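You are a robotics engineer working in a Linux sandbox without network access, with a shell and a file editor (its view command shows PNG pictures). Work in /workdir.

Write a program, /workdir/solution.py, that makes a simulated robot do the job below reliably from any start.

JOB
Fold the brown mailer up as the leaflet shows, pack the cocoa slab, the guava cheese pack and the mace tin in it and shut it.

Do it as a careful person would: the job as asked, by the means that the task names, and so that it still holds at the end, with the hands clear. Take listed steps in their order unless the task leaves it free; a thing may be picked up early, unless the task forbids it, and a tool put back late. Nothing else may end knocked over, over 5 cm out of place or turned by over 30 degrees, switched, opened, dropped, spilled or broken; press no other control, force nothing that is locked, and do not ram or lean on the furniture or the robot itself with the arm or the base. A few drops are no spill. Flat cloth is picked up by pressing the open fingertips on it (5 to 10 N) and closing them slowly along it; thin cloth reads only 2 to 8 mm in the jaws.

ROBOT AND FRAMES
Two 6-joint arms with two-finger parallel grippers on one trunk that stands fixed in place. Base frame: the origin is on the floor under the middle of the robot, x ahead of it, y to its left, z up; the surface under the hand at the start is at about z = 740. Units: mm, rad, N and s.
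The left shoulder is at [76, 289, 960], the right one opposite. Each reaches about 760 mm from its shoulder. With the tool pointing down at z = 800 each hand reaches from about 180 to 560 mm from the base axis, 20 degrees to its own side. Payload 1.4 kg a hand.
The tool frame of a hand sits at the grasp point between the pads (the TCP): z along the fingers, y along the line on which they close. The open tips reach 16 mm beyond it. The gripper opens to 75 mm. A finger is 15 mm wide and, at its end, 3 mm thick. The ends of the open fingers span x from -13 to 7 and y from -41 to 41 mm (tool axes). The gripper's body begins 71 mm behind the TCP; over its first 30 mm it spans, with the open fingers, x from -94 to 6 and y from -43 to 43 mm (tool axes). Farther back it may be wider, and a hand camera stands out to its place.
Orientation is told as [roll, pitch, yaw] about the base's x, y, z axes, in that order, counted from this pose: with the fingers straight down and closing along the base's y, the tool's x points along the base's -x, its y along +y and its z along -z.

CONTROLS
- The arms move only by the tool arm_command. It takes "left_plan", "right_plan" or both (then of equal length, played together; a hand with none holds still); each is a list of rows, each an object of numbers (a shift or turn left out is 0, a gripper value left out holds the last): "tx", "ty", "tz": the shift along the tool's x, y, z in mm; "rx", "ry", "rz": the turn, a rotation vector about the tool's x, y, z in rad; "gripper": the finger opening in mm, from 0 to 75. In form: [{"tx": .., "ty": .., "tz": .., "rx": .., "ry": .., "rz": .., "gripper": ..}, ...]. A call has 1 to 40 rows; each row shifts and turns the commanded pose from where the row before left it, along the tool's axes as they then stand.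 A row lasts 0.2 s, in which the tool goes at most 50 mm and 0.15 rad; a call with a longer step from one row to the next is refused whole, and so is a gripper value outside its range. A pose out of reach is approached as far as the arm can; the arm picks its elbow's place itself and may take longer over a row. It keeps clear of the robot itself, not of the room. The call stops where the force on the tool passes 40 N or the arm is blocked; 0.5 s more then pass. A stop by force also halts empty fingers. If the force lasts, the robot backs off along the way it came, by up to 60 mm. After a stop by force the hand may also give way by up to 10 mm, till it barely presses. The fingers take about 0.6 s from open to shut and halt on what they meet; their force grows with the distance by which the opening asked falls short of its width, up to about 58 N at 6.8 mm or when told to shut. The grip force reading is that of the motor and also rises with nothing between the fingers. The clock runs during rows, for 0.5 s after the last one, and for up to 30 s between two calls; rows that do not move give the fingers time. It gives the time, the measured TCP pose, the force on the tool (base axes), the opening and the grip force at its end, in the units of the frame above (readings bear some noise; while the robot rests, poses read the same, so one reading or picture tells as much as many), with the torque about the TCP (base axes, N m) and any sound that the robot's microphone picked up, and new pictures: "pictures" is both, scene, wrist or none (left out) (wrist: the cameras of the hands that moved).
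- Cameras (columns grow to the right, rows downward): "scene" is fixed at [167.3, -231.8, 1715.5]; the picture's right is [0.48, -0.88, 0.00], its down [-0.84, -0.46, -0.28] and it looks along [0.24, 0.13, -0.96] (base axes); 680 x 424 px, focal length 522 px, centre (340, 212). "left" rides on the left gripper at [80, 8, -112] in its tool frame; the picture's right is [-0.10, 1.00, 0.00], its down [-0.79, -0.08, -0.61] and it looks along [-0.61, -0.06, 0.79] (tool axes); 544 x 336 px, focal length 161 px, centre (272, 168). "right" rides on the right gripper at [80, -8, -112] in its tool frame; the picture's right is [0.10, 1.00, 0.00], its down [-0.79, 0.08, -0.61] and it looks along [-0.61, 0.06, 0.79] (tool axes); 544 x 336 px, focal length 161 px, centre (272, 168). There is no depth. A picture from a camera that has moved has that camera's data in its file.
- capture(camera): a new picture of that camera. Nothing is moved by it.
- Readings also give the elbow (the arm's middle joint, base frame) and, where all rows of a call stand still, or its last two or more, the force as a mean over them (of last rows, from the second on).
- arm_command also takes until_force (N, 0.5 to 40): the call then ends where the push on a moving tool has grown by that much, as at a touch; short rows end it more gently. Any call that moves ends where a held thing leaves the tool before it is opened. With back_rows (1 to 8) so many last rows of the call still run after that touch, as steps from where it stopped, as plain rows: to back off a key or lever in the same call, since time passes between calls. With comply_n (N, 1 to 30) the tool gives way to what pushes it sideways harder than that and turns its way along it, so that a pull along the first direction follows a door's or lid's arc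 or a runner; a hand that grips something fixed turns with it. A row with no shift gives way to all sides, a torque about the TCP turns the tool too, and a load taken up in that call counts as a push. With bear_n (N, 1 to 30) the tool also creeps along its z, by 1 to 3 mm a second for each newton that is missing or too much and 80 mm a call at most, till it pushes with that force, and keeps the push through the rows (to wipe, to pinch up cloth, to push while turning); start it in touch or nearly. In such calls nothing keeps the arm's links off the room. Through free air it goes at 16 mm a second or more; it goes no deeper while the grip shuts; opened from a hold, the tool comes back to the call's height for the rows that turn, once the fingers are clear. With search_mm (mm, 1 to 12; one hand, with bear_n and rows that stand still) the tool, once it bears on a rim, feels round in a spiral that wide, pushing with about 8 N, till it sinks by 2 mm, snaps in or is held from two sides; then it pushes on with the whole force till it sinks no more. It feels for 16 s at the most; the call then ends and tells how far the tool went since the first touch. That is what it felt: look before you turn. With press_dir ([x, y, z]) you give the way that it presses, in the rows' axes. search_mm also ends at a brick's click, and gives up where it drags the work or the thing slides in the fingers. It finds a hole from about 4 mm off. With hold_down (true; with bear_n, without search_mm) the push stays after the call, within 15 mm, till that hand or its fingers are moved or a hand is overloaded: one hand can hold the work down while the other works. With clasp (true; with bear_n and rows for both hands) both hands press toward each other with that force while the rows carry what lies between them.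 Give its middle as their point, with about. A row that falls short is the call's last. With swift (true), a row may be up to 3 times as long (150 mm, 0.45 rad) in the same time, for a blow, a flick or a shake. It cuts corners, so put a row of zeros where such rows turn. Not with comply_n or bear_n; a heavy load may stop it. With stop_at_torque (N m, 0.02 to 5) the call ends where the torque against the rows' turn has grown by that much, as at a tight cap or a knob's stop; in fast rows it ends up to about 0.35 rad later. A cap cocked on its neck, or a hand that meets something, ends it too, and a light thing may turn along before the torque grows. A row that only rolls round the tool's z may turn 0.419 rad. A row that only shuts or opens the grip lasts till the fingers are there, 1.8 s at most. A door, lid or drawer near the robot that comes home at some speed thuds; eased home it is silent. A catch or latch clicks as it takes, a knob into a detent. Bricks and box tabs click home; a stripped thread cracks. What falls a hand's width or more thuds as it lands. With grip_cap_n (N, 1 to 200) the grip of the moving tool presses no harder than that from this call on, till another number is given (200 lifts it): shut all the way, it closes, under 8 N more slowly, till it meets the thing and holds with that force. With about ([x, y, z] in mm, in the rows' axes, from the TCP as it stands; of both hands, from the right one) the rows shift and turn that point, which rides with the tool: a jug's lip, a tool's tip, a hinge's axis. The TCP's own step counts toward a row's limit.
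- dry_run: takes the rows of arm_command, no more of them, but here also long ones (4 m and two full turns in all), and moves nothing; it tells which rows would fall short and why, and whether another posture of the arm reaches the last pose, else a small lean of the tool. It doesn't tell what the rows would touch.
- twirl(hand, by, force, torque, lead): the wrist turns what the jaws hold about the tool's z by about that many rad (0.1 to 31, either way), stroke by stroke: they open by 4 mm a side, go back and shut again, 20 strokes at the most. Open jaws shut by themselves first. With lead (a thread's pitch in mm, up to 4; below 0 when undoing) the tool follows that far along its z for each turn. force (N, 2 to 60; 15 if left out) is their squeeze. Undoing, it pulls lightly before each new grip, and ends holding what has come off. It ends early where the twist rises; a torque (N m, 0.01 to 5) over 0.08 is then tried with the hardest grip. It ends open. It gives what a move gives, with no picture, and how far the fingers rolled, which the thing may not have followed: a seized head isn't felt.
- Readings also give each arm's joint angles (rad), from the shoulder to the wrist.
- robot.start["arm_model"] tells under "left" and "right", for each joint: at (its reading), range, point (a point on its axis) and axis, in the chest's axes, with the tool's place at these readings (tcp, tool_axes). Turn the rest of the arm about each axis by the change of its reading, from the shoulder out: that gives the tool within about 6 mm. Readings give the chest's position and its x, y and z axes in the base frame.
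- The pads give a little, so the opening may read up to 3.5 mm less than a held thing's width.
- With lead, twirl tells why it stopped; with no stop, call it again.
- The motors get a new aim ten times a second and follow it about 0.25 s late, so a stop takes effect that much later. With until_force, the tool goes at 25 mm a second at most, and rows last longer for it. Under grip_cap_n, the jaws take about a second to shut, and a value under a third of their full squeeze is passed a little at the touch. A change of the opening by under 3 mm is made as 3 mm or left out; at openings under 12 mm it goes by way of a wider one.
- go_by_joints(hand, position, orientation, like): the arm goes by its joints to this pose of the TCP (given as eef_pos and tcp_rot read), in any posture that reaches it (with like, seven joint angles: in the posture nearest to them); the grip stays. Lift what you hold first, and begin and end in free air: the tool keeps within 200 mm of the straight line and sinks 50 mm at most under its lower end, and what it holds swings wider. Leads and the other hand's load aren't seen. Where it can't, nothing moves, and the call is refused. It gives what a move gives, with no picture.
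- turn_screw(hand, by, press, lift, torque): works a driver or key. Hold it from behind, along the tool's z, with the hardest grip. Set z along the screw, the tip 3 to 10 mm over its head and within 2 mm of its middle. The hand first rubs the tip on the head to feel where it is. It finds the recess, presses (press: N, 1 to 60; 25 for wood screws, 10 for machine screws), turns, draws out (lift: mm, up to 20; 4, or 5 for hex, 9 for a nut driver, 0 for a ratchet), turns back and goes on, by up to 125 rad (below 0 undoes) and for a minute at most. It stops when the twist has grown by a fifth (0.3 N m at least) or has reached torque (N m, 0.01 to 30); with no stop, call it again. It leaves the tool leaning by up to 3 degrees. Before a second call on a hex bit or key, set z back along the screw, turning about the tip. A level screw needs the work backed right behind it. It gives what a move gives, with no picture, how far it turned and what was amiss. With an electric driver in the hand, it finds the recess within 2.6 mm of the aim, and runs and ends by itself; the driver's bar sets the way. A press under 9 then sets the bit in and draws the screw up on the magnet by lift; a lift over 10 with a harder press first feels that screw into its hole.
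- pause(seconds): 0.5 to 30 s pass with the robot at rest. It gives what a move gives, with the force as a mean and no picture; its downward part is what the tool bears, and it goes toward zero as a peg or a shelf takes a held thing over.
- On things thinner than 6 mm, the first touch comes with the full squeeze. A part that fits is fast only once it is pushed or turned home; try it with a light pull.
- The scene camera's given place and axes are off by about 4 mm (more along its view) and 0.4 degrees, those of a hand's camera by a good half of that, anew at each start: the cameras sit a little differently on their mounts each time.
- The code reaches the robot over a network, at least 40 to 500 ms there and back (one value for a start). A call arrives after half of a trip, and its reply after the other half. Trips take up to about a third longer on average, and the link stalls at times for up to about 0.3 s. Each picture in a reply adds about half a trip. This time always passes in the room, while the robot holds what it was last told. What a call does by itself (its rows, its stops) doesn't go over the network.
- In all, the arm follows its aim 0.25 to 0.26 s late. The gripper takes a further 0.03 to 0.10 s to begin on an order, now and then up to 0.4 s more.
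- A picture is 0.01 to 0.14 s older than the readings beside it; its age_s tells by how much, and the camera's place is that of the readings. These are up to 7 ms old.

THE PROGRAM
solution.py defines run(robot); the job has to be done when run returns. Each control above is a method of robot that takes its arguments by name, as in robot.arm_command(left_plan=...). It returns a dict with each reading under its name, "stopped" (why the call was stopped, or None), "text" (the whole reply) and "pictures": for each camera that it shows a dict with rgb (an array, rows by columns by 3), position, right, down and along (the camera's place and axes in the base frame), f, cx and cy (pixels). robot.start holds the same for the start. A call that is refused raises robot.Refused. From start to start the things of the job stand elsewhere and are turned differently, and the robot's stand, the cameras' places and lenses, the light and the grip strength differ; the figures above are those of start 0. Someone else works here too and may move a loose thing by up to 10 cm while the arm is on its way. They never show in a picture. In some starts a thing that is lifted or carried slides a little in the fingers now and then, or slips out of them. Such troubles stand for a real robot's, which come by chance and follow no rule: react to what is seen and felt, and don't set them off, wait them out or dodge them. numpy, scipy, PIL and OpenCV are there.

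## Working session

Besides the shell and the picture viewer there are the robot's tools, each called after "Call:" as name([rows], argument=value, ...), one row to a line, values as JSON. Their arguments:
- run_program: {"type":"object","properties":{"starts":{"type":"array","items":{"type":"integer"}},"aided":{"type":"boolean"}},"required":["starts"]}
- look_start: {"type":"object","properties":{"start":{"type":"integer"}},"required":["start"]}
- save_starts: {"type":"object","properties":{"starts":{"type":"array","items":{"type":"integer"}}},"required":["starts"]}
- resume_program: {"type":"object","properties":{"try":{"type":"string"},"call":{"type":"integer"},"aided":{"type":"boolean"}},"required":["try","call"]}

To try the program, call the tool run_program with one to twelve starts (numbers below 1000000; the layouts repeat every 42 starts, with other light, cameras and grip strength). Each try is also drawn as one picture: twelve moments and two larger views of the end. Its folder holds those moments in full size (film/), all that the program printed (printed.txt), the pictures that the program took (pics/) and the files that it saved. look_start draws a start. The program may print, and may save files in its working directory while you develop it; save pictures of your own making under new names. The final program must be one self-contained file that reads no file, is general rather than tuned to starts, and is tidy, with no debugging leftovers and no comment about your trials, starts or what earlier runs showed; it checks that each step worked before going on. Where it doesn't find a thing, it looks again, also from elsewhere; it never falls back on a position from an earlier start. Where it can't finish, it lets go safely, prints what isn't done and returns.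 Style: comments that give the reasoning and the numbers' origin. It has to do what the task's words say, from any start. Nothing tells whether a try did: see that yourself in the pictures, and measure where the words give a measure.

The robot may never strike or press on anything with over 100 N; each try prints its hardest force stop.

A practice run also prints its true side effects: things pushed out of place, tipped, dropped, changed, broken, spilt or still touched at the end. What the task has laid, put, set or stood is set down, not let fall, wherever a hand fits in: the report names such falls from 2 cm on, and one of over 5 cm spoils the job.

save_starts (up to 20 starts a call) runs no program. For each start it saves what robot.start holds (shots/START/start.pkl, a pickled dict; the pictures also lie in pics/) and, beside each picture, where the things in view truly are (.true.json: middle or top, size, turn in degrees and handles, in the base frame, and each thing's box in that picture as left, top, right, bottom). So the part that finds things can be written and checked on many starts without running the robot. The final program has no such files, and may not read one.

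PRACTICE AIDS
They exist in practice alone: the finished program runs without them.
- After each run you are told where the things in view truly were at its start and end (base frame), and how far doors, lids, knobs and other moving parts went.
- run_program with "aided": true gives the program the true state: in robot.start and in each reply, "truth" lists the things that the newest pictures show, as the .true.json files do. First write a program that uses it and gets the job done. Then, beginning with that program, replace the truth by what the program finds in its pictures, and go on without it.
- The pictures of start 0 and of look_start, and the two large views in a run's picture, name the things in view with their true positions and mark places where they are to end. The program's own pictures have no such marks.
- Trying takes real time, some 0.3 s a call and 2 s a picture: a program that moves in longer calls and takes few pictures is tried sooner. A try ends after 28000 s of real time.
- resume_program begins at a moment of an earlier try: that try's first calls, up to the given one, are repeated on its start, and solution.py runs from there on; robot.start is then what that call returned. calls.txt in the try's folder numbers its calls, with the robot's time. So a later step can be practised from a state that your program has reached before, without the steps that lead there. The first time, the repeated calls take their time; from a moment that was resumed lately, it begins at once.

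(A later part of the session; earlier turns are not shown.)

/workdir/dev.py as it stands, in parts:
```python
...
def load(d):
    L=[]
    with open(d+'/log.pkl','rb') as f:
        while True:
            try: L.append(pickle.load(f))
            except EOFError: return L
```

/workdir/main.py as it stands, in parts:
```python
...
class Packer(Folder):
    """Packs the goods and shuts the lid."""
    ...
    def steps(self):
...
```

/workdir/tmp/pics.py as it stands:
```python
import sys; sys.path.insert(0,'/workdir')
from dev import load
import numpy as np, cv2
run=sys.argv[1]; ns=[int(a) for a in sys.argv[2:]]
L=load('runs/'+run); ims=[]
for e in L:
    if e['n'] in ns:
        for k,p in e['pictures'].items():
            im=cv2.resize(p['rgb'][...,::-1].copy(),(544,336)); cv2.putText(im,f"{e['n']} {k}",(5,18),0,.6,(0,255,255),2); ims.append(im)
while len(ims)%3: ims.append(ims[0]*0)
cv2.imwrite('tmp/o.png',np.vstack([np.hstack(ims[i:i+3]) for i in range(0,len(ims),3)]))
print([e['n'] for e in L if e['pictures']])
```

```bash
cd /workdir && cat src/30_vision.py src/10_base.py; cat runs/095_start1046/dev.txt | cut -c1-200 | head -40; cat runs/095_start1046/printed.txt
```

```text
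# ---------------------------------------------------------------- seeing the mailer

@dataclass(frozen=True)
class Camera:
    place: np.ndarray
    axes: np.ndarray
    focal: float
    centre: np.ndarray

    def project(self, points):
        local = (points - self.place) @ self.axes
        return local[..., :2] / np.maximum(local[..., 2:], 1e-3) * self.focal + self.centre

    def rays(self, pixels):
        flat = (pixels - self.centre) / self.focal
        return np.concatenate([flat, np.ones_like(flat[..., :1])], -1) @ self.axes.T

    def on_plane(self, pixels, z):
        rays = self.rays(pixels)
        return self.place + rays * (z - self.place[2]) / np.minimum(rays[..., 2:], -1e-6)


def sample(image, pixels):
    """Interpolated values at a 2-D array of pixels; zeros outside the picture."""
    pixels = np.clip(pixels, -9, 9999).astype('f4')
    return cv2.remap(image, pixels[..., 0], pixels[..., 1], cv2.INTER_LINEAR)


def log_colours(rgb):
    """Per pixel: log green, log red/green, log blue/green."""
    logs = np.log(rgb.astype('f4') + 6)
    tint = cv2.GaussianBlur(logs[..., ::2] - logs[..., 1:2], (0, 0), .9)
    return np.dstack([cv2.GaussianBlur(logs[..., 1], (0, 0), .6), tint])


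class View:
    """One picture, with its colours counted from the table's, which cancels light and cast."""

    def __init__(self, rgb, camera, table_tint):
        self.rgb, self.camera = rgb, camera
        colours = log_colours(rgb)
        self.light = colours[..., 0] - np.percentile(colours[..., 0], 85)
        self.red, self.blue = (colours[..., 1:] - table_tint).transpose(2, 0, 1).astype('f4')
        # Card is 0.10 redder than the table (more in shade); the table itself varies by 0.03.
        # Where sunlight burns the table out to white, the card beside it is only redder than white.
        white = ((rgb[..., 1] > 228) & (colours[..., 1] < .015)).astype('u1')
        sunlit = cv2.dilate(cv2.erode(white, np.ones((7, 7))), np.ones((31, 31))) * (rgb[..., 0] > 225)
        card = np.clip((self.red + sunlit * table_tint[0] - .025) / .05, 0, 1).astype('f4')
        # Dark and colourless is a gripper, which may hide card: no evidence either way.
        dark = ((self.light < -.95) & (abs(self.red) < .13)).astype('u1')
        dark = cv2.dilate(cv2.morphologyEx(dark, cv2.MORPH_OPEN, np.ones((5, 5))), np.ones((3, 3)))
        self.known = (1 - dark).astype('f4')
        self.card = card * self.known
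        self.layers = np.dstack([self.light, np.clip(self.red, -.1, .4), self.card, self.known]).astype('f4')


Edges = namedtuple('Edges', 'point panel pixel normal length outline')


def visible_edges(mailer, camera, use):
    """Edge points of the panels marked in use that the camera should see as a line."""
    frames = mailer.frames()
    chosen = use[RIM_PANEL]
    panel = RIM_PANEL[chosen]
    axes = frames[0][panel]
    point = np.einsum('nij,nj->ni', axes, RIM_POINT[chosen]) + frames[1][panel]
    out, face = np.einsum('nij,nj->ni', axes, RIM_NORMAL[chosen]), axes[:, :, 2]
    middle = camera.project(point)
    along = camera.project(point + np.cross(face, out)) - middle
    scale = np.linalg.norm(along, axis=1) + 1e-9
    normal = along[:, ::-1] * (1, -1) / scale[:, None]
    normal *= np.sign(((camera.project(point + out) - middle) * normal).sum(1))[:, None]
    front, _ = cast(frames, camera.place, point - 2 * out - camera.place)
    # Of the cut edge's two rims, the one further out in the picture is the panel's border.
    point = point + face * CARD / 2 * np.sign(((camera.project(point + face) - middle) * normal).sum(1))[:, None]
    pixel, depth = camera.project(point), (point - camera.place) @ camera.axes[:, 2]
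    beyond = camera.rays(pixel + normal * np.maximum(2, 4 * camera.focal / np.maximum(depth, 40))[:, None])
    behind, distance = cast(frames, camera.place, beyond)
    flush = (abs((frames[0][behind, :, 2] * face).sum(1)) > cos(30)) & (behind >= 0)
    hit = camera.place + beyond * np.minimum(distance, 1e4)[:, None]
    flush &= abs(((hit - point) * face).sum(1)) < 6
    keep = (front == panel) & ~flush & (depth > 40) & (abs(pixel - camera.centre) < camera.centre - 3).all(1)
    return Edges(point[keep], panel[keep], pixel[keep], normal[keep],
                 np.minimum(scale[keep] * 6, 4) / 4, behind[keep] < 0)


def edge_evidence(view, edges, reach):
    """Across each edge, for shifts of up to reach pixels: how much it looks like that edge
    (0 to 1), whether the place is in sight, and whether both sides are card."""
    offsets = np.arange(-reach - 4, reach + 5)[:, None]
    line = edges.pixel[:, None] + offsets * edges.normal[:, None]
    aside = (edges.normal[:, ::-1] * (1, -1))[:, None]
    profile = sum(sample(view.layers, line + k * aside) for k in (-1.2, 0, 1.2)) / 3
    windows = np.lib.stride_tricks.sliding_window_view(profile, 9, axis=1)
    step = windows[:, :, :2] @ vec(0, -.15, -.3, -.55, 0, .55, .3, .15, 0)
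    contrast = np.hypot(step[..., 0], 2.5 * step[..., 1])
    inside, outside = windows[:, :, 2, :3].mean(-1), windows[:, :, 2, 6:].mean(-1)
    known = windows[:, :, 3, 1:8].min(-1) > .5
    gate = np.where(edges.outline[:, None], np.clip(1.3 * (inside - outside), 0, 1), .8 * inside * outside)
    return known * gate * contrast / (contrast + .25), known, inside * outside


def agreement(view, mailer, use):
    """Above zero where the picture bears these panels out, below where it denies them."""
    edges = visible_edges(mailer, view.camera, use)
    if not len(edges.panel):
        return 0.0
    evidence, known, all_card = edge_evidence(view, edges, 2)
    best = (evidence * vec(.6, .9, 1, .9, .6)).max(1)
    expected = np.where(edges.outline, .25, .45 - .3 * all_card[:, 2])
    return float((edges.length * known[:, 2] * (best - expected)).sum())


def slide(view, mailer, use, span, swing, step):
    """The best place on a grid of shifts and turns: card inside the outline, none outside."""
    camera = view.camera
    edges = visible_edges(mailer, camera, use)
    point, pixel, normal = (part[edges.outline] for part in (edges.point, edges.pixel, edges.normal))
    if len(point) < 10:
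        return mailer
    thin = slice(None, None, 1 + len(point) // 120)
    depth = ((point - camera.place) @ camera.axes[:, 2])[thin, None]
    margin = normal[thin] * (.8 * step * camera.focal / depth + 1.5)
    probes = np.array([camera.place + camera.rays(pixel[thin] + k * margin) * depth for k in (-1, 1)])
    grid = np.arange(-span, span + 1, step)
    shifts = np.stack(np.meshgrid(grid, grid, [0]), -1).reshape(-1, 1, 3)
    signed = (2 * view.card - 1) * view.known * (view.red < .45)
    best = -np.inf, None, None
    for angle in np.arange(-swing, swing + .1, step * .45):
        inner, outer = (probes - mailer.origin) @ turn(UP, angle).T + mailer.origin
        score = (sample(signed, camera.project(inner + shifts))
                 - sample(signed, camera.project(outer + shifts))).mean(1)
        score -= .04 * ((shifts[:, 0] / span) ** 2).sum(1) + .04 * (angle / swing) ** 2
        if score.max() > best[0]:
            best = score.max(), shifts[score.argmax(), 0], angle
    return replace(mailer, origin=mailer.origin + best[1], axes=turn(UP, best[2]) @ mailer.axes)


Fit = namedtuple('Fit', 'mailer information matched share doubt')


def refine(view, mailer, use, loose, slack, reaches):
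    """Fit the mailer's pose and creases to the picture's edges by robust least squares.
    loose: the spread allowed to each crease; slack: that of its height (mm) and tilt."""
    camera, names = view.camera, list(loose)
    prior = 1 / np.r_[40, 40, slack[0], slack[1], slack[1], 15, [loose[n] for n in names]] ** 2
    total = np.zeros(len(prior))
    for reach in reaches:
        edges = visible_edges(mailer, camera, use)
        if len(edges.panel) < 12:
            return Fit(mailer, np.diag(prior)[:6, :6], 0, 0, loose)
        evidence, known, _ = edge_evidence(view, edges, reach + 1)
        offsets, rows = np.arange(-reach - 1, reach + 2), np.arange(len(evidence))
        peak = (evidence * np.exp(-.3 * (offsets / reach) ** 2))[:, 1:-1].argmax(1) + 1
        before, best, after = (evidence[rows, peak + k] for k in (-1, 0, 1))
        miss = offsets[peak] + np.clip(.5 * (before - after) / np.minimum(before - 2 * best + after, -1e-6), -1, 1)
        weight = edges.length * np.clip((best - .15) / .25, 0, 1) * np.where(edges.outline, 1, .4)
        # How each point moves across its edge in the picture, per mm or degree of each unknown.
        axes, shifts = mailer.frames()
        moves = [np.broadcast_to(a, edges.point.shape) for a in np.eye(3)]
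        moves += [np.cross(a * DEG, edges.point - mailer.origin) for a in np.eye(3)]
        for name in names:
            k, (_, point, axis, _) = NAMES.index(name), PANELS[name]
            arm = edges.point - shifts[k] - axes[k] @ vec(*point, 0)
            moves.append(np.cross(axes[k] @ vec(*axis, 0) * DEG, arm) * CARRIES[name][edges.panel, None])
        slopes = ((camera.project(edges.point + .1 * np.array(moves)) - edges.pixel) * edges.normal).sum(-1).T / .1
        change = np.zeros(len(prior))
        for spread in np.maximum(.8, .6 * reach * .75 ** np.arange(5)):
            trust = weight / (1 + ((miss - slopes @ change) / (1.5 * spread)) ** 2) ** 2 / spread ** 2
            # Neighbouring points share their errors, so eight of them count as one.
            information = slopes.T @ (slopes * trust[:, None]) / 8 + np.diag(prior)
            change = np.linalg.solve(information, slopes.T @ (trust * miss) / 8 - prior * total)
        total += change
        mailer = Mailer(mailer.origin + change[:3], rot(change[3:6] * DEG) @ mailer.axes, mailer.angles)
        mailer = mailer.folded({n: mailer.angles[n] + c for n, c in zip(names, change[6:])})
    matched = (edges.length * edges.outline * (best > .2) * (abs(miss - slopes @ change) < 1.5)).sum()
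    possible = (edges.length * edges.outline * known[:, reach + 1]).sum()
    doubt = dict(zip(names, np.sqrt(np.diag(np.linalg.inv(information)))[6:]))
    return Fit(mailer, information[:6, :6], matched, matched / max(possible, 1), doubt)


def anywhere(crease, low, high):
    """The shapes that a crease may have after it has been worked."""
    return [{crease: angle} for angle in np.arange(low, high, 1.5 if crease in ('back', 'lid') else 3)]


def track(view, mailer, loose, searches=(), span=24, slack=(2.5, .6)):
    """Find the mailer near where it was.  Each search is a list of shapes, of which the best is taken."""
    def settled(searches):
        return ~np.any([CARRIES[name] for shapes in searches for name in shapes[0]] + [~CARRIES['floor']], 0)

    use = settled(searches)
    if span > 40:
        mailer = slide(view, mailer, use, span, 36, 10)
    mailer = slide(view, mailer, use, 24, 9, 4)
    mailer = refine(view, mailer, use, {n: s for n, s in loose.items() if use[NAMES.index(n)]}, slack, (8, 5, 3)).mailer
    for k, shapes in enumerate(searches):
        mailer = max(map(mailer.folded, shapes), key=partial(agreement, view, use=settled(searches[k + 1:])))
        loose = {**loose, **dict.fromkeys(shapes[0], 12)}
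    return refine(view, mailer, settled([]), loose, slack, (4, 3, 2))


"""Fold the die-cut mailer, pack the three goods and shut it.

The two hand cameras do all the seeing: a jointed model of the blank is fitted to their
pictures, which gives its place, the angle of every crease and the errors of the arms.
Card springs back, so each crease is folded well past its mark, looked at and corrected.

Units are mm, N and s; creases and tool attitudes are in degrees.  The mailer's own frame
has its origin on the table under the floor's middle, u to the right, v toward the lid and
z up.  Moves are written for the right hand (side +1) and mirrored for the left (side -1).
"""
import re
from collections import namedtuple
from contextlib import suppress
from dataclasses import dataclass, field, replace
from functools import partial
from operator import attrgetter, itemgetter

import cv2
import numpy as np
from scipy.optimize import least_squares
from scipy.spatial.transform import Rotation

DEG = np.pi / 180
TABLE = 740.0
HAND = {1: 'right', -1: 'left'}


class Failed(Exception):
    """A step that cannot be completed."""


class Mishap(Exception):
    """A bump, a slip or a missed grip: the attempt is given up, and the step is tried again."""


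def vec(*values):
    return np.array(values, float)


EX, EY, UP = np.eye(3)


def unit(v):
    return np.asarray(v, float) / np.linalg.norm(v)


def apart(a, b):
    """The distance between points as seen from above."""
    return np.linalg.norm((a - b)[..., :2], axis=-1)


def cos(degrees):
    return np.cos(degrees * DEG)


def sin(degrees):
    return np.sin(degrees * DEG)


def wrap(degrees):
    return (degrees + 180) % 360 - 180


def skew(v):
    return np.array([[0, -v[2], v[1]], [v[2], 0, -v[0]], [-v[1], v[0], 0]])


def rot(rotvec):
    angle = np.sqrt(np.dot(rotvec, rotvec)) + 1e-12
    k = skew(np.asarray(rotvec) / angle)
    return np.eye(3) + np.sin(angle) * k + (1 - np.cos(angle)) * k @ k


def turn(axis, degrees):
    return rot(np.asarray(axis) * degrees * DEG)


def log_rot(matrix):
    return Rotation.from_matrix(matrix).as_rotvec()


def nearest_rotation(matrix):
    u, _, v = np.linalg.svd(matrix)
    return u @ v


  0 0s  at=(456,106,741,-179,0) cocoa=(336,235,748,34,0) guava=(394,431,748,-116,0) mace =(413,-268,748,81,0)
@0 0s STEP finding the things
Traceback (most recent call last):
  File "/workdir/dev.py", line 79, in drive
    p.step=k; p.counts=[]; rb.force=k in force; p.mark('STEP '+name); n=rb.n; st(); out.append(f'{k}@{n}{p.counts}'.replace(' ',''))
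                                                                              ~~^^
  File "/workdir/main.py", line 1269, in take_stock
    raise Failed('the blank and the three goods were not all found')
main.Failed: the blank and the three goods were not all found

FINAL {'F': 0, 'B': 0, 'lid': 0, 'flap': 0, 'fe+': 0, 'be+': 0, 'o+': 0, 't+': 0, 'i+': 0, 'w+': 0, 'fe-': 0, 'be-': 0, 'o-': 0, 't-': 0, 'i-': 0, 'w-': 0, 'at': (456, 106, 741, -179, 0), 'cocoa': (33
0@0[] FAIL Failed the blank and the three goods were not all found n=99 162s real 142s
```

```bash
cd /workdir && cat src/60_watch.py; cat tmp/replay.py; python3 tmp/pics.py 095_start1046 1 | tail -1
```

```text
# ---------------------------------------------------------------- looking, and learning the arms

def finger_apex(rgb, expected, reach=11):
    """The pixel of a dark fingertip's point against a bright ground, or None."""
    left, top = np.rint(expected).astype(int) - reach
    grey = rgb[top:top + 2 * reach + 1, left:left + 2 * reach + 1].astype('f4').mean(-1)
    grey = cv2.resize(grey, None, fx=4, fy=4, interpolation=cv2.INTER_CUBIC)
    ground, finger = np.median(grey[:20]), np.percentile(grey[-20:], 10)
    _, labels = cv2.connectedComponents((grey < (ground + finger) / 2).astype('u1'))
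    rows, columns = np.nonzero(labels == np.bincount(labels[-1], minlength=2)[1:].argmax() + 1)
    if finger > .55 * ground or len(rows) < 50 or rows.min() < 4:
        return None
    point = columns[rows < rows.min() + 8]
    return (vec(point.mean(), rows.min()) + .5) / 4 - .5 + (left, top) if np.ptp(point) <= 32 else None


def facing(target, axes, distance):
    """A pose from which the camera sees the target, just clear of the fingers."""
    return Pose(target - axes[:, 2] * distance + axes[:, 0] * (45, 45, 0), axes, 0)


# Wrist attitudes like those of the work, so that the arms' errors are learnt where they matter.
ATTITUDES = [aimed(85, 0, 90), aimed(85, 0, 0), aimed(45, 0, 90), aimed(42, 0, 0),
             aimed(40, 45, 50), aimed(50, 20, 125), aimed(60, 70, -40)]
FROM_SIDE = facing(vec(40, 20, 30), aimed(45, 0, 90), 190)
FROM_CORNER = facing(vec(30, 10, 30), aimed(55, 40, 50), 190)
FROM_AFAR = facing(vec(30, 10, 70), aimed(35, 0, 90), 200)
FROM_ABOVE = facing(vec(60, -30, 30), aimed(80, 0, 45), 200)


class Watcher(Mover):
    """Keeps track of the mailer.  While it lies flat, each picture of it also teaches a Kalman
    filter the errors of that arm; the filter's state is both arms' errors and x, y, yaw."""
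    ROUGH = (12, 3)  # slack in height and tilt for an arm whose errors are not yet known

    def __init__(self, robot):
        super().__init__(robot)
        self.covariance = np.diag(np.r_[Arm.SPREAD, Arm.SPREAD, 60, 60, 20] ** 2)
        self.tints = {}   # the table's colour as each hand's camera shows it
        self.loose = {}   # creases that have been worked, and how far they may give
        self.work = None  # where the mailer is to lie while it is folded

    def snap(self, side):
        picture = self.robot.capture(camera=HAND[side])['pictures'][HAND[side]]
        return {**picture, 'joints': self.arms[side].joints}

    def camera(self, side, picture):
        return self.arms[side].camera(picture, self.arms[side].errors)

    def view(self, side, picture):
        return View(picture['rgb'], self.camera(side, picture), self.tints[side])

    def balance(self, shots, blank):
        """The views of a list of (side, picture), with the table's colour taken from them."""
        for hand in HAND:
            self.tints[hand] = table_tint([(p['rgb'], self.camera(side, p)) for side, p in shots if side == hand], blank)
        return [self.view(*shot) for shot in shots]

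    def believe(self, side, mailer):
        self.mailer = mailer.level()
        for arm in self.arms.values():
            if arm.side == side or not arm.holding:
                arm.frame = self.mailer

    def filter(self, side, residual, noise, gate):
        """Update the filter so that residual(errors, blank) tends to zero, unless it is an outlier."""
        own = slice(0, 17) if side > 0 else slice(17, 34)
        state = np.r_[self.arms[1].errors, self.arms[-1].errors, self.mailer.origin[:2], self.mailer.yaw]
        miss = residual(state[own], state[34:])
        slopes = np.zeros((len(miss), len(state)))
        for k in np.r_[own, 34:37]:
            nudged = state + 1e-4 * np.eye(len(state))[k]
            slopes[:, k] = (residual(nudged[own], nudged[34:]) - miss) / 1e-4
        inverse = np.linalg.inv(slopes @ self.covariance @ slopes.T + noise)
        if miss @ inverse @ miss > gate:
            return False
        gain = self.covariance @ slopes.T @ inverse
        state = state - gain @ miss
        self.covariance = self.covariance - gain @ slopes @ self.covariance
        for arm, errors in zip((self.arms[1], self.arms[-1]), (state[:17], state[17:34])):
            arm.errors = errors
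            arm.goal = arm.actual(arm.goal.tool).but(gap=arm.goal.gap)
        self.believe(side, self.mailer.at(*state[34:]))
        return True

    def forget_place(self):
        self.covariance[34:, :] = self.covariance[:, 34:] = 0
        self.covariance[34:, 34:] = np.diag(vec(60, 60, 20) ** 2)

    def learn_fingers(self, side, picture):
        """The fingertips in the picture tell where the camera sits on the hand."""
        arm = self.arms[side]
        for k in (-1, 1) if arm.gap > 20 else (0,):
            tip = vec(6, k * (arm.gap / 2 + 1.7), 16)
            found = finger_apex(picture['rgb'], arm.camera(picture, arm.errors, True).project(tip))
            if found is not None:
                self.filter(side, lambda errors, _: arm.camera(picture, errors, True).project(tip) - found,
                            np.eye(2) * .5 ** 2, 14)

    def learn(self, side, picture):
        """Learn from a picture of the flat blank; False if it was not found in it."""
        arm, view = self.arms[side], self.view(side, picture)
        for span in 24, 130:
            fit = track(view, self.mailer, {}, (), span, self.ROUGH)
            if fit.share > .7 and fit.matched > 50:
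                break
        else:
            return False

        def residual(errors, blank):
            camera = arm.camera(picture, errors)
            spin = camera.axes @ view.camera.axes.T
            origin = camera.place + spin @ (fit.mailer.origin - view.camera.place)
            return np.r_[origin - (*blank[:2], TABLE), log_rot(spin @ fit.mailer.axes @ turn(UP, -blank[2])) / DEG]

        # Friction leaves each posture off by about 0.8 mm and 0.35 degrees, whatever is learnt.
        lever = np.eye(6)
        lever[:3, 3:] = -skew(fit.mailer.origin - arm.tcp) * DEG
        noise = np.linalg.inv(fit.information) + lever @ np.diag(vec(.8, .8, .8, .35, .35, .35) ** 2) @ lever.T
        if not self.filter(side, residual, noise, 30):
            self.forget_place()  # the blank has been moved
            if not self.filter(side, residual, noise, 30):
                return False
        self.learn_fingers(side, picture)
        return True

    def aside(self, side):
        """Out of the other hand's way and view."""
        self.travel(side, Pose(vec(290, 360, 170), aimed(70, 0, 60), 0), BENCH)

    def calibrate(self, side):
        """Look at the flat blank with the wrist turned in several ways."""
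        self.aside(-side)
        middle = (self.mailer.middle - BENCH.origin) @ BENCH.axes * (side, 1, 1)
        seen = 0
        for axes in ATTITUDES:
            wanted = facing(middle, axes, 160)
            for part in np.linspace(0, 1, 6):
                pose = wanted.shifted(*(vec(170, 350) - wanted.point[:2]) * part, 0)
                u, v, _ = pose.point
                if -40 < u < 380 and 280 < v < 470 and self.reaches(side, pose, BENCH):
                    self.travel(side, pose, BENCH)
                    seen += self.learn(side, self.snap(side))
                    break
        return seen

    def angle(self, crease):
        return self.mailer.angles[crease]

    def expect(self, angles, give=6):
        """Note what a step should have done to these creases; pictures may correct it by about give."""
        self.mailer = self.mailer.folded(angles)
        self.loose.update(dict.fromkeys(angles, give))

    def see(self, side, *searches):
        """Find the mailer in a new picture, first near where it was, then up to 13 cm away."""
        view = self.view(side, self.snap(side))
        for span in 24, 130:
            fit = track(view, self.mailer, self.loose, searches, span)
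            if fit.share > .62 and fit.matched > 25:
                self.believe(side, fit.mailer)
                self.expect({name: self.angle(name) for shapes in searches for name in shapes[0]})
                return True
        return False

    def look(self, side, lookout=None, *searches):
        """Look at the mailer from the lookout or from here, and failing that from elsewhere."""
        for pose in lookout, FROM_CORNER, FROM_ABOVE, FROM_SIDE:
            if pose:
                self.travel(side, pose)
            if self.see(side, *searches):
                return
        raise Failed('the mailer is not to be seen')

    def astray(self, distance=45, angle=14):
        """Whether the mailer lies too far from its work place."""
        return apart(self.mailer.origin, self.work.origin) > distance or abs(wrap(self.mailer.yaw - self.work.yaw)) > angle

    def approach(self, side, pose, wherever=False):
        """Go to a pose near the card and make sure that the mailer still lies where it did."""
        for tolerance in 12, 12, 16, 20:
            self.look(side, pose)
            if self.astray() and not wherever:
                raise Mishap('the mailer has been shifted')
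            if np.linalg.norm(self.arms[side].goal.tcp - self.placed(side, pose).tcp) < tolerance:
                return
        raise Mishap('the hand does not get to the mailer')

    def let_go(self, side):
        """Ease off, open the jaws if they hold anything and draw the hand back along its fingers."""
        arm = self.arms[side]
        arm.holding = None
        for _ in range(3):
            opened = self.where(side).but(gap=np.interp(arm.gap, [1, 2, 5, 7], [0, 40, 40, 75]))
            with suppress(Mishap):
                return self.move(side, [opened.but(gap=None)] + [opened] * 3 + [opened.backed(60).shifted(0, 0, 20)])

    def persist(self, what, attempt, done, tries=4, measure=lambda: None):
        """Repeat an attempt, and a look at what it did, until it has worked.  After a mishap
        both hands start afresh."""
        for _ in range(tries):
            if done():
                return
            try:
                attempt()
            except Mishap:
                for side in HAND:
                    self.let_go(side)
            measure()
        if not done():
            raise Failed(what)


# replay a logged run offline from a checkpoint: tmp/replay.py RUN ck upto  -> prints rows
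import sys,pickle; sys.path.insert(0,'/workdir')
import numpy as np, dev, main as M
run,ck,upto=sys.argv[1],int(sys.argv[2]),int(sys.argv[3]); show=int(sys.argv[4])
L={r['n']:r for r in dev.load(run)}
c=pickle.load(open(f'{run}/ck{ck}.pkl','rb'))
class R:
    n=ck; Refused=RuntimeError; start=pickle.load(open('/workdir/shots/34/start.pkl','rb'))
    def __getattr__(s,name):
        def f(**kw):
            s.n+=1
            if s.n>upto: raise SystemExit
            if s.n>=show:
                print(s.n,name,{k:v for k,v in kw.items() if 'plan' not in k})
                for k in kw:
                    if 'plan' in k:
                        for r in kw[k]: print('   ',k[0],np.array(list(r.values())).round(2).tolist())
                        a=p.arms[1 if k[0]=='r' else -1]; print('  cmd',a.command[0],'read',L[s.n][a.name+'_eef_pos'], 'seed',a.seed.round(2).tolist())
            assert L[s.n]['call']==name,(s.n,name,L[s.n]['call'])
            return L[s.n]
        return f
p=M.Packer(R()); p.__dict__.update(c['d'])
p.steps()[p.step][1]()Traceback (most recent call last):
  File "/workdir/tmp/pics.py", line 11, in <module>
    cv2.imwrite('tmp/o.png',np.vstack([np.hstack(ims[i:i+3]) for i in range(0,len(ims),3)]))
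                            ~~~~~~~~~^^^^^^^^^^^^^^^^^^^^^^^^^^^^^^^^^^^^^^^^^^^^^^^^^^^^^^
    return _nx.concatenate(arrs, 0, dtype=dtype, casting=casting)
           ~~~~~~~~~~~~~~~^^^^^^^^^^^^^^^^^^^^^^^^^^^^^^^^^^^^^^^
ValueError: need at least one array to concatenate
```

```bash
cd /workdir && cat dev.py | head -120; cat > tmp/r0.py <<'E'
# replay step 0 of a run offline with prints
import sys,pickle; sys.path.insert(0,'/workdir')
import numpy as np, dev, main as M
run=sys.argv[1]; st=run.split('start')[1]
L={r['n']:r for r in dev.load('runs/'+run)}
class R:
    n=0; Refused=RuntimeError; start=L[0] if 0 in L and 'arm_model' in L[0] else pickle.load(open(f'/workdir/shots/{st}/start.pkl','rb'))
    def __getattr__(s,name):
        def f(**kw):
            s.n+=1
            assert L[s.n]['call']==name,(s.n,name,L[s.n]['call'])
            return L[s.n]
        return f
rb=R(); p=M.Packer(rb)
def spy(o,name,fmt):
    f=getattr(o,name)
    def g(*a,**k):
        r=f(*a,**k); print(rb.n,name,fmt(a,r)); return r
    setattr(o,name,g)
spy(M,'find_blank',lambda a,r:(round(float(r[0]),2),r[1].origin.round(),r[1].yaw))
spy(M,'table_tint',lambda a,r:r.round(3))
spy(M,'track',lambda a,r:(round(r.share,2),round(r.matched),r.mailer.origin.round(),round(r.mailer.yaw)))
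spy(M,'find_good',lambda a,r:(a[1],round(r[0],1),r[1] and r[1].origin.round()))
spy(p,'calibrate',lambda a,r:(a,r))
p.steps()[0][1]()
E
python3 tmp/r0.py 095_start1046 2>&1 | grep -v "inf" | cut -c1-150 | head -120
```

```text
import sys,pickle,time,os,glob,traceback,inspect; sys.path.insert(0,'/workdir')
import numpy as np, main as M
np.set_printoptions(precision=1,suppress=True,linewidth=200)
TN={'front':'front wall','back':'back wall','lid':'lid','flap':'tuck flap'}
for m,w in('+','right '),('-','left '): TN.update({k+m:w+v for k,v in{'front ear':'front ear','back ear':'back ear','outer':'outer wall','top':'wall top','inner':'inner wall','wing':'lid wing'}.items()})
def sh(k): return k.replace('front ear','fe').replace('back ear','be').replace('outer','o').replace('inner','i').replace('top','t').replace('wing','w').replace('front','F').replace('back','B')
def note(*a):
    with open('dev.txt','a') as f: print(*a,file=f)
def who(): return '/'.join([f.name for f in traceback.extract_stack() if f.filename.endswith('main.py') and f.name not in('move','play','persist','<lambda>','<listcomp>','take','snap','go')][1:][-3:])
class Rec:
    def __init__(s,robot,n=0,ever=None):
        s.rb=robot; s.start=robot.start; s.Refused=robot.Refused; s.ever=ever or {}; s.n=n; s.t=0; s.last={}; s.p=None; s.force=False; s.keep('start',{},robot.start)
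    def angles(s): return {k:s.ever[v]['now'] for k,v in TN.items() if v in s.ever}
    def state(s):
        m=s.ever.get('brown mailer'); d={sh(k):round(v) for k,v in s.angles().items()}
        if m: d['at']=(*map(int,m['centre']),int(m['yaw']),m['tilt'])
        for g in M.GOODS:
            if g in s.ever: t=s.ever[g]; d[g[:5]]=(*map(int,t['centre']),int(t['yaw']),t['tilt'])
        return d
    def keep(s,name,kw,r):
        s.r=r; s.ever.update({t['name'].replace('brown mailer ',''):t for t in r.get('truth',[])}); s.t=r.get('time_s',s.t)
        with open('log.pkl','ab') as f: pickle.dump(dict(r,call=name,n=s.n,pictures={k:v for k,v in r.get('pictures',{}).items() if name!='arm_command'}),f)
        d=s.state(); ch={k:v for k,v in d.items() if np.abs(np.array(v)-np.array(s.last.get(k,0))).max()>=2}; s.last.update(ch)
        x=[f'CLIP {k[:5]} {r[k].split('(')[1][:80].replace('the arm ','')}' for k in r if ' hand' in k and not k.startswith('stop')]+([f"STOP {r['stopped'][11:82].replace('the force on the tool passed its limit','')}"] if r.get('stopped') else [])+([f"HEARD {r['heard']}"] if r.get('heard') else [])
        if name=='arm_command' and s.p:
            for sd,h in M.HAND.items():
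                if h+'_plan' in kw and (ch or x):
                    a=s.p.arms[sd]; a.read(r); x.append(f"{h[0]}{s.p.where(sd,a.goal.tool*(1,sd,1)).point.round().astype(int)}g{a.gap:.1f}")
        if ch or x: note(f'  {s.n} {s.t:.0f}s',who(),' '.join(f'{k}={v}' for k,v in ch.items()).replace(', ',','),*x)
        if any(k.startswith(('CLIP','STOP')) for k in x) and s.__dict__.setdefault('said',[]).count(who())<1: s.said.append(who()); print('  ',s.n,who(),x[0][:100])
    def __getattr__(s,name):
        def f(**kw):
            if name=='arm_command' and s.force: kw['pictures']='wrist'
            r=getattr(s.rb,name)(**kw); s.n+=1; s.keep(name,kw,r); return r
        return f
class Dev(M.Packer):
    step=0
    def mark(s,tag):
        rb=s.robot; d={k:v for k,v in s.__dict__.items() if k!='robot'}
        pickle.dump(dict(d=d,t=rb.t,n=rb.n,ever=rb.ever,tcp=s.arms[1].tcp),open(f'ck{rb.n}.pkl','wb')); note(f'@{rb.n} {rb.t:.0f}s',tag)
    def persist(s,what,attempt,done,*a):
        k=[0]
        def go():
            if s.robot.n>760: raise M.Failed('dev: too long')
            k[0]+=1; s.mark(f'try {k[0]}: {what}')
            try: attempt()
            except M.Mishap as e: note(f'  {s.robot.n} MISHAP',str(e)[:60]); 'stopped' in str(e) or print('  ',s.robot.n,'MISHAP',str(e)[:40]); raise
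        try: super().persist(what,go,done,*a)
        finally: s.counts.append(k[0])
    def see(s,side,*ranges):
        names=[k for q in ranges for k in q[0]]
        view=s.view(side,s.snap(side)); before=s.mailer; s._v=view
        pickle.dump((view.rgb,view.camera,s.tints[side],before,s.loose,ranges,s.robot.angles(),s.robot.ever.get('brown mailer'),who()),open(f'see{s.robot.n}.pkl','wb'))
        s.view=lambda *a:view; s.snap=lambda *a:None; tr=M.track; fits=[]
        M.track=lambda *a,**k:(fits.append(tr(*a,**k)),fits[-1])[1]
        try: ok=super().see(side,*ranges)
        finally: del s.view,s.snap,s._v; M.track=tr
        f=fits[-1]; T=s.robot.angles(); m=s.robot.ever['brown mailer']
        bad=' '.join(f'{sh(k)}:{v:.0f}/{T[k]:.0f}' for k,v in f.mailer.angles.items() if k in T and (k in names or abs(v-T[k])>6.5))
        note(f'  {s.robot.n} see {M.HAND[side][0]}',who(),'ok' if ok else 'BAD',len(fits),f'{f.share:.2f}/{f.matched:.0f}',np.r_[f.mailer.origin[:2]-m['centre'][:2],M.wrap(f.mailer.yaw-m['yaw'])].round().astype(int),bad)
        return ok
def drive(robot,stop=99,force=(),hook=None):
    t=robot.start.get('time_s',0); p=Dev.__new__(Dev)
    if t>0:
        for f in sorted(glob.glob('/workdir/runs/*/ck*.pkl'),key=os.path.getmtime)[::-1]:
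            if f.split('/')[-2].split('start')[1]!=os.getcwd().split('start')[-1]: continue
            c=pickle.load(open(f,'rb'))
            if abs(c['t']-t)<.5 and np.abs(c['tcp']-robot.start['right_eef_pos']).max()<1.5: break
        else: raise SystemExit('no checkpoint')
        rb=Rec(robot,c['n'],c['ever']); Dev.__init__(p,type('R',(),{'start':pickle.load(open('/workdir/shots/34/start.pkl','rb'))})); p.__dict__.update(c['d']); p.robot=rb
    else: rb=Rec(robot); Dev.__init__(p,rb)
    p.tints={k:np.median(v,0) if isinstance(v,list) else v for k,v in p.tints.items()}
    rb.p=p; t0=time.time(); out=[]
    if hook: hook(p)
    try:
        for k,(name,st) in enumerate(p.steps()):
            if k<p.step: continue
            if k>=stop: p.step=k; p.mark('END'); break
            p.step=k; p.counts=[]; rb.force=k in force; p.mark('STEP '+name); n=rb.n; st(); out.append(f'{k}@{n}{p.counts}'.replace(' ',''))
        else: p.hands_clear(); out.append('DONE')
    except Exception as e:
        out.append(f'{k}@{n}{p.counts} FAIL {type(e).__name__} {e}'); note(traceback.format_exc()[-700:])
    for c in('left','right','scene'): rb.capture(camera=c)
    print(*out,f'n={rb.n} {rb.t:.0f}s real {time.time()-t0:.0f}s'); note('FINAL',rb.state())
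def load(d):
    L=[]
    with open(d+'/log.pkl','rb') as f:
        while True:
            try: L.append(pickle.load(f))
            except EOFError: return L
20 table_tint [ 0. -0.]
20 table_tint [ 0.1 -0.2]
20 find_blank (0.48, array([456., 114., 740.]), np.float64(-176.0000000000534))
20 table_tint [ 0.1 -0.1]
20 table_tint [ 0.1 -0.2]
20 find_blank (0.48, array([456., 114., 740.]), np.float64(-176.0000000000534))
20 find_good ('cocoa slab', np.float64(3.2), array([346., 255., 740.]))
20 find_good ('cocoa slab', np.float64(3.0), array([336., 232., 740.]))
20 find_good ('cocoa slab', np.float64(9.2), array([340., 249., 740.]))
20 find_good ('cocoa slab', np.float64(7.9), array([342., 247., 740.]))
20 find_good ('cocoa slab', np.float64(7.2), array([339., 199., 740.]))
20 find_good ('cocoa slab', np.float64(3.3), array([334., 241., 740.]))
20 find_good ('cocoa slab', np.float64(11.4), array([353., 235., 740.]))
20 find_good ('guava cheese pack', np.float64(3.7), array([394., 432., 740.]))
20 find_good ('guava cheese pack', np.float64(2.3), array([390., 438., 740.]))
20 find_good ('guava cheese pack', np.float64(2.8), array([392., 436., 740.]))
20 find_good ('guava cheese pack', np.float64(2.3), array([394., 431., 740.]))
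20 find_good ('mace tin', np.float64(8.1), array([ 405., -257.,  740.]))
20 find_good ('mace tin', np.float64(5.4), array([ 421., -272.,  740.]))
20 find_good ('mace tin', np.float64(2.4), array([ 423., -268.,  740.]))
20 find_good ('mace tin', np.float64(2.6), array([ 423., -280.,  740.]))
20 find_good ('mace tin', np.float64(2.5), array([ 415., -280.,  740.]))
20 find_good ('mace tin', np.float64(10.1), array([ 413., -239.,  740.]))
20 find_good ('mace tin', np.float64(2.5), array([ 419., -271.,  740.]))
23 track (np.float64(0.04), 7, array([450., 137., 741.]), -173)
23 track (np.float64(0.04), 7, array([485.,  32., 740.]), 171)
25 track (np.float64(0.0), 0, array([460., 102., 740.]), -178)
25 track (np.float64(0.03), 5, array([506., 239., 740.]), 171)
27 track (np.float64(0.02), 3, array([463., 141., 743.]), 179)
27 track (np.float64(0.11), 15, array([443., 221., 742.]), -153)
29 track (np.float64(0.06), 10, array([432., 155., 748.]), -175)
29 track (np.float64(0.09), 12, array([402., 208., 736.]), 159)
31 track (np.float64(0.06), 9, array([460., 110., 739.]), 179)
31 track (np.float64(0.16), 18, array([378., 222., 736.]), -137)
33 track (np.float64(0.1), 15, array([455., 109., 739.]), -163)
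33 track (np.float64(0.1), 15, array([453., 109., 739.]), -163)
35 track (np.float64(0.01), 1, array([444., 110., 739.]), -176)
35 track (np.float64(0.09), 13, array([443., 238., 742.]), -154)
35 calibrate ((1,), 0)
38 track (np.float64(0.93), 137, array([456., 102., 740.]), -178)
40 track (np.float64(0.93), 161, array([457., 107., 741.]), -178)
42 track (np.float64(0.91), 101, array([454., 105., 738.]), -178)
44 track (np.float64(0.93), 153, array([455., 104., 739.]), -179)
46 track (np.float64(0.88), 117, array([456., 101., 739.]), -179)
48 track (np.float64(0.9), 135, array([455., 103., 739.]), -179)
50 track (np.float64(0.98), 140, array([455., 102., 740.]), -179)
50 calibrate ((-1,), 7)
66 table_tint [ 0.  -0.1]
66 table_tint [ 0.1 -0.2]
66 find_blank (0.47, array([450., 108., 740.]), np.float64(179.99999999994273))
66 table_tint [ 0.1 -0.1]
66 table_tint [ 0.1 -0.2]
66 find_blank (0.47, array([450., 108., 740.]), np.float64(179.99999999994273))
66 find_good ('cocoa slab', np.float64(3.2), array([346., 254., 740.]))
66 find_good ('cocoa slab', np.float64(3.0), array([336., 234., 740.]))
66 find_good ('cocoa slab', np.float64(9.2), array([343., 245., 740.]))
66 find_good ('cocoa slab', np.float64(7.8), array([343., 242., 740.]))
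66 find_good ('cocoa slab', np.float64(7.2), array([339., 199., 740.]))
66 find_good ('cocoa slab', np.float64(3.2), array([331., 239., 740.]))
66 find_good ('cocoa slab', np.float64(11.4), array([350., 239., 740.]))
66 find_good ('cocoa slab', np.float64(3.5), array([331., 240., 740.]))
66 find_good ('cocoa slab', np.float64(6.6), array([347., 195., 740.]))
66 find_good ('cocoa slab', np.float64(3.2), array([332., 235., 740.]))
66 find_good ('cocoa slab', np.float64(5.4), array([352., 236., 740.]))
66 find_good ('cocoa slab', np.float64(3.3), array([335., 235., 740.]))
66 find_good ('cocoa slab', np.float64(3.8), array([342., 246., 740.]))
66 find_good ('cocoa slab', np.float64(2.5), array([334., 233., 740.]))
66 find_good ('guava cheese pack', np.float64(3.8), array([398., 431., 740.]))
66 find_good ('guava cheese pack', np.float64(2.3), array([395., 433., 740.]))
66 find_good ('guava cheese pack', np.float64(2.7), array([393., 433., 740.]))
66 find_good ('guava cheese pack', np.float64(2.3), array([396., 433., 740.]))
66 find_good ('guava cheese pack', np.float64(2.5), array([393., 434., 740.]))
66 find_good ('guava cheese pack', np.float64(10.4), array([398., 443., 740.]))
66 find_good ('guava cheese pack', np.float64(3.3), array([396., 430., 740.]))
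66 find_good ('mace tin', np.float64(8.2), array([ 404., -257.,  740.]))
66 find_good ('mace tin', np.float64(5.3), array([ 409., -272.,  740.]))
66 find_good ('mace tin', np.float64(2.4), array([ 423., -268.,  740.]))
66 find_good ('mace tin', np.float64(2.7), array([ 423., -279.,  740.]))
66 find_good ('mace tin', np.float64(2.5), array([ 415., -280.,  740.]))
66 find_good ('mace tin', np.float64(9.2), array([ 401., -255.,  740.]))
66 find_good ('mace tin', np.float64(2.5), array([ 419., -271.,  740.]))
66 find_good ('mace tin', np.float64(2.8), array([ 415., -284.,  740.]))
66 find_good ('mace tin', np.float64(2.8), array([ 419., -278.,  740.]))
66 find_good ('mace tin', np.float64(6.0), array([ 403., -272.,  740.]))
66 find_good ('mace tin', np.float64(9.3), array([ 431., -272.,  740.]))
66 find_good ('mace tin', np.float64(6.2), array([ 404., -282.,  740.]))
66 find_good ('mace tin', np.float64(8.1), array([ 400., -263.,  740.]))
66 find_good ('mace tin', np.float64(6.2), array([ 405., -271.,  740.]))
69 track (np.float64(0.01), 1, array([446.,  96., 740.]), 175)
69 track (np.float64(0.04), 7, array([490.,  32., 740.]), 170)
71 track (np.float64(0.0), 0, array([458., 104., 740.]), -178)
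71 track (np.float64(0.01), 2, array([494., 164., 739.]), 167)
73 track (np.float64(0.0), 0, array([466., 108., 740.]), -175)
73 track (np.float64(0.09), 12, array([438., 206., 740.]), -161)
75 track (np.float64(0.05), 8, array([430., 151., 749.]), -177)
75 track (np.float64(0.08), 12, array([393., 197., 737.]), 153)
77 track (np.float64(0.04), 6, array([455., 111., 741.]), -180)
77 track (np.float64(0.15), 17, array([371., 216., 737.]), -140)
79 track (np.float64(0.07), 11, array([458., 109., 740.]), -164)
79 track (np.float64(0.07), 11, array([459., 109., 740.]), -165)
81 track (np.float64(0.04), 6, array([456., 114., 740.]), 179)
81 track (np.float64(0.05), 8, array([420., 211., 739.]), -178)
81 calibrate ((1,), 0)
84 track (np.float64(0.95), 138, array([454., 103., 740.]), -179)
86 track (np.float64(0.92), 159, array([455., 103., 741.]), -179)
88 track (np.float64(0.92), 102, array([454., 102., 740.]), -179)
90 track (np.float64(0.93), 155, array([454., 101., 740.]), -179)
92 track (np.float64(0.88), 117, array([455.,  98., 739.]), -180)
94 track (np.float64(0.92), 147, array([455., 100., 739.]), -180)
96 track (np.float64(0.98), 140, array([454.,  98., 740.]), -180)
96 calibrate ((-1,), 7)
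Traceback (most recent call last):
  File "/workdir/tmp/r0.py", line 25, in <module>
    p.steps()[0][1]()
    ~~~~~~~~~~~~~~~^^
  File "/workdir/main.py", line 1269, in take_stock
    raise Failed('the blank and the three goods were not all found')
main.Failed: the blank and the three goods were not all found
```

```bash
cd /workdir && python3 tmp/pics.py 095_start1046 3 7 23 25 27 29 31 33 38
```

```text
[0, 3, 4, 7, 8, 11, 12, 15, 16, 19, 20, 23, 25, 27, 29, 31, 33, 35, 38, 40, 42, 44, 46, 48, 50, 53, 54, 57, 58, 61, 62, 65, 66, 69, 71, 73, 75, 77, 79, 81, 84, 86, 88, 90, 92, 94, 96, 97, 98, 99]
```

View /workdir/tmp/o.png

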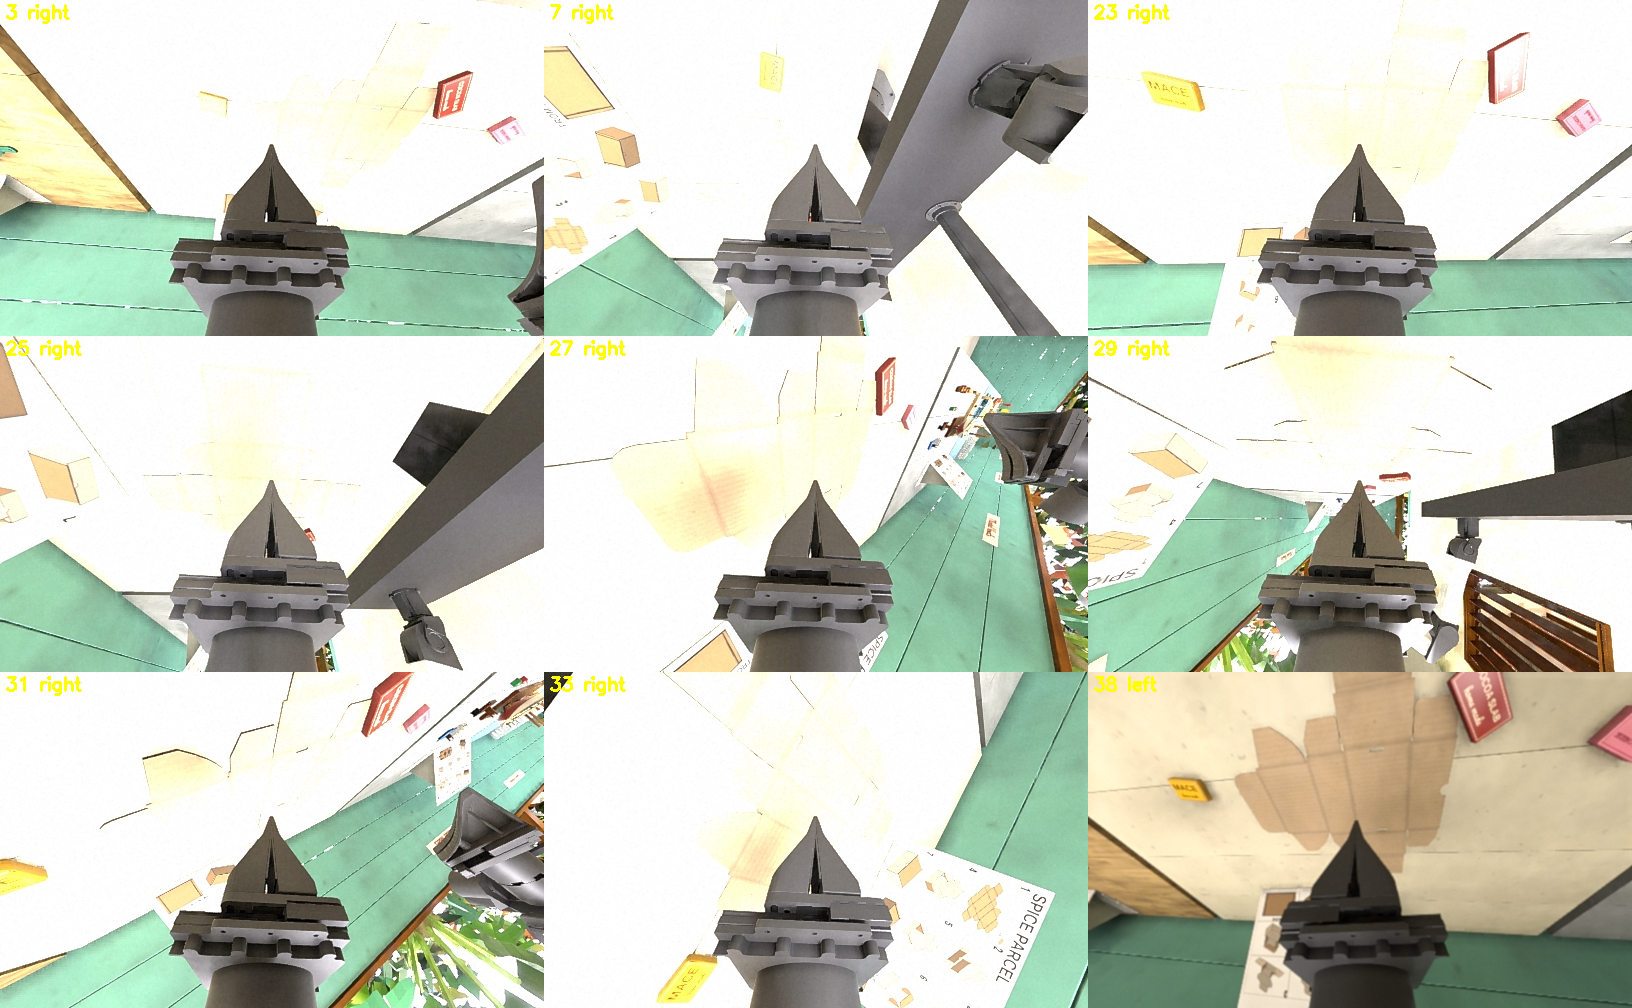

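```bash
cd /workdir && cat > tmp/burn.py <<'E'
import pickle,glob,numpy as np,os
out=[]
for f in glob.glob('shots/*/start.pkl'):
    s=pickle.load(open(f,'rb'))
    out.append((int(f.split('/')[1]),*[round(float((s['pictures'][k]['rgb'][:170,:,1]>250).mean()),2) for k in ('left','right')],round(float((s['pictures']['scene']['rgb'][...,1]>250).mean()),2),*[int(np.median(s['pictures'][k]['rgb'][:170,:,1])) for k in ('left','right')]))
out.sort(key=lambda r:-max(r[1:3]))
print(len(out))
for r in out[:25]: print(r)
print(sorted(max(r[4:]) for r in out))
E
python3 tmp/burn.py; python3 tmp/pics.py 095_start1046 0
```

```text
102
(1046, 0.0, 0.75, 0.02, 161, 254)
(39, 0.0, 0.21, 0.13, 142, 183)
(1048, 0.0, 0.19, 0.01, 162, 201)
(11, 0.02, 0.19, 0.12, 140, 186)
(1023, 0.0, 0.19, 0.04, 155, 183)
(1008, 0.0, 0.14, 0.0, 133, 195)
(1052, 0.0, 0.14, 0.02, 203, 211)
(1050, 0.01, 0.12, 0.01, 185, 207)
(1043, 0.03, 0.12, 0.08, 177, 222)
(1022, 0.0, 0.06, 0.04, 169, 196)
(1053, 0.0, 0.06, 0.05, 135, 144)
(26, 0.02, 0.0, 0.01, 194, 194)
(2, 0.02, 0.0, 0.04, 198, 193)
(1044, 0.02, 0.0, 0.0, 198, 177)
(40, 0.02, 0.0, 0.04, 178, 168)
(21, 0.01, 0.0, 0.07, 202, 185)
(1013, 0.0, 0.01, 0.07, 163, 169)
(1, 0.01, 0.0, 0.02, 158, 164)
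(3, 0.0, 0.0, 0.02, 119, 161)
(1039, 0.0, 0.0, 0.02, 136, 155)
(1009, 0.0, 0.0, 0.03, 125, 143)
(1040, 0.0, 0.0, 0.0, 165, 161)
(1030, 0.0, 0.0, 0.07, 134, 170)
(23, 0.0, 0.0, 0.0, 133, 147)
(1019, 0.0, 0.0, 0.04, 145, 122)
[121, 124, 130, 131, 133, 134, 139, 139, 140, 143, 143, 144, 145, 145, 145, 145, 145, 146, 147, 147, 149, 150, 151, 152, 152, 154, 155, 155, 156, 158, 158, 158, 160, 160, 161, 162, 163, 164, 165, 165, 165, 166, 167, 168, 168, 169, 169, 169, 169, 170, 171, 171, 172, 172, 172, 172, 172, 173, 173, 174, 174, 175, 175, 175, 178, 178, 178, 178, 179, 180, 181, 181, 183, 183, 184, 186, 186, 188, 189, 189, 190, 191, 191, 191, 192, 194, 194, 195, 196, 197, 198, 198, 199, 201, 202, 203, 204, 207, 208, 211, 222, 254]
[0, 3, 4, 7, 8, 11, 12, 15, 16, 19, 20, 23, 25, 27, 29, 31, 33, 35, 38, 40, 42, 44, 46, 48, 50, 53, 54, 57, 58, 61, 62, 65, 66, 69, 71, 73, 75, 77, 79, 81, 84, 86, 88, 90, 92, 94, 96, 97, 98, 99]
```

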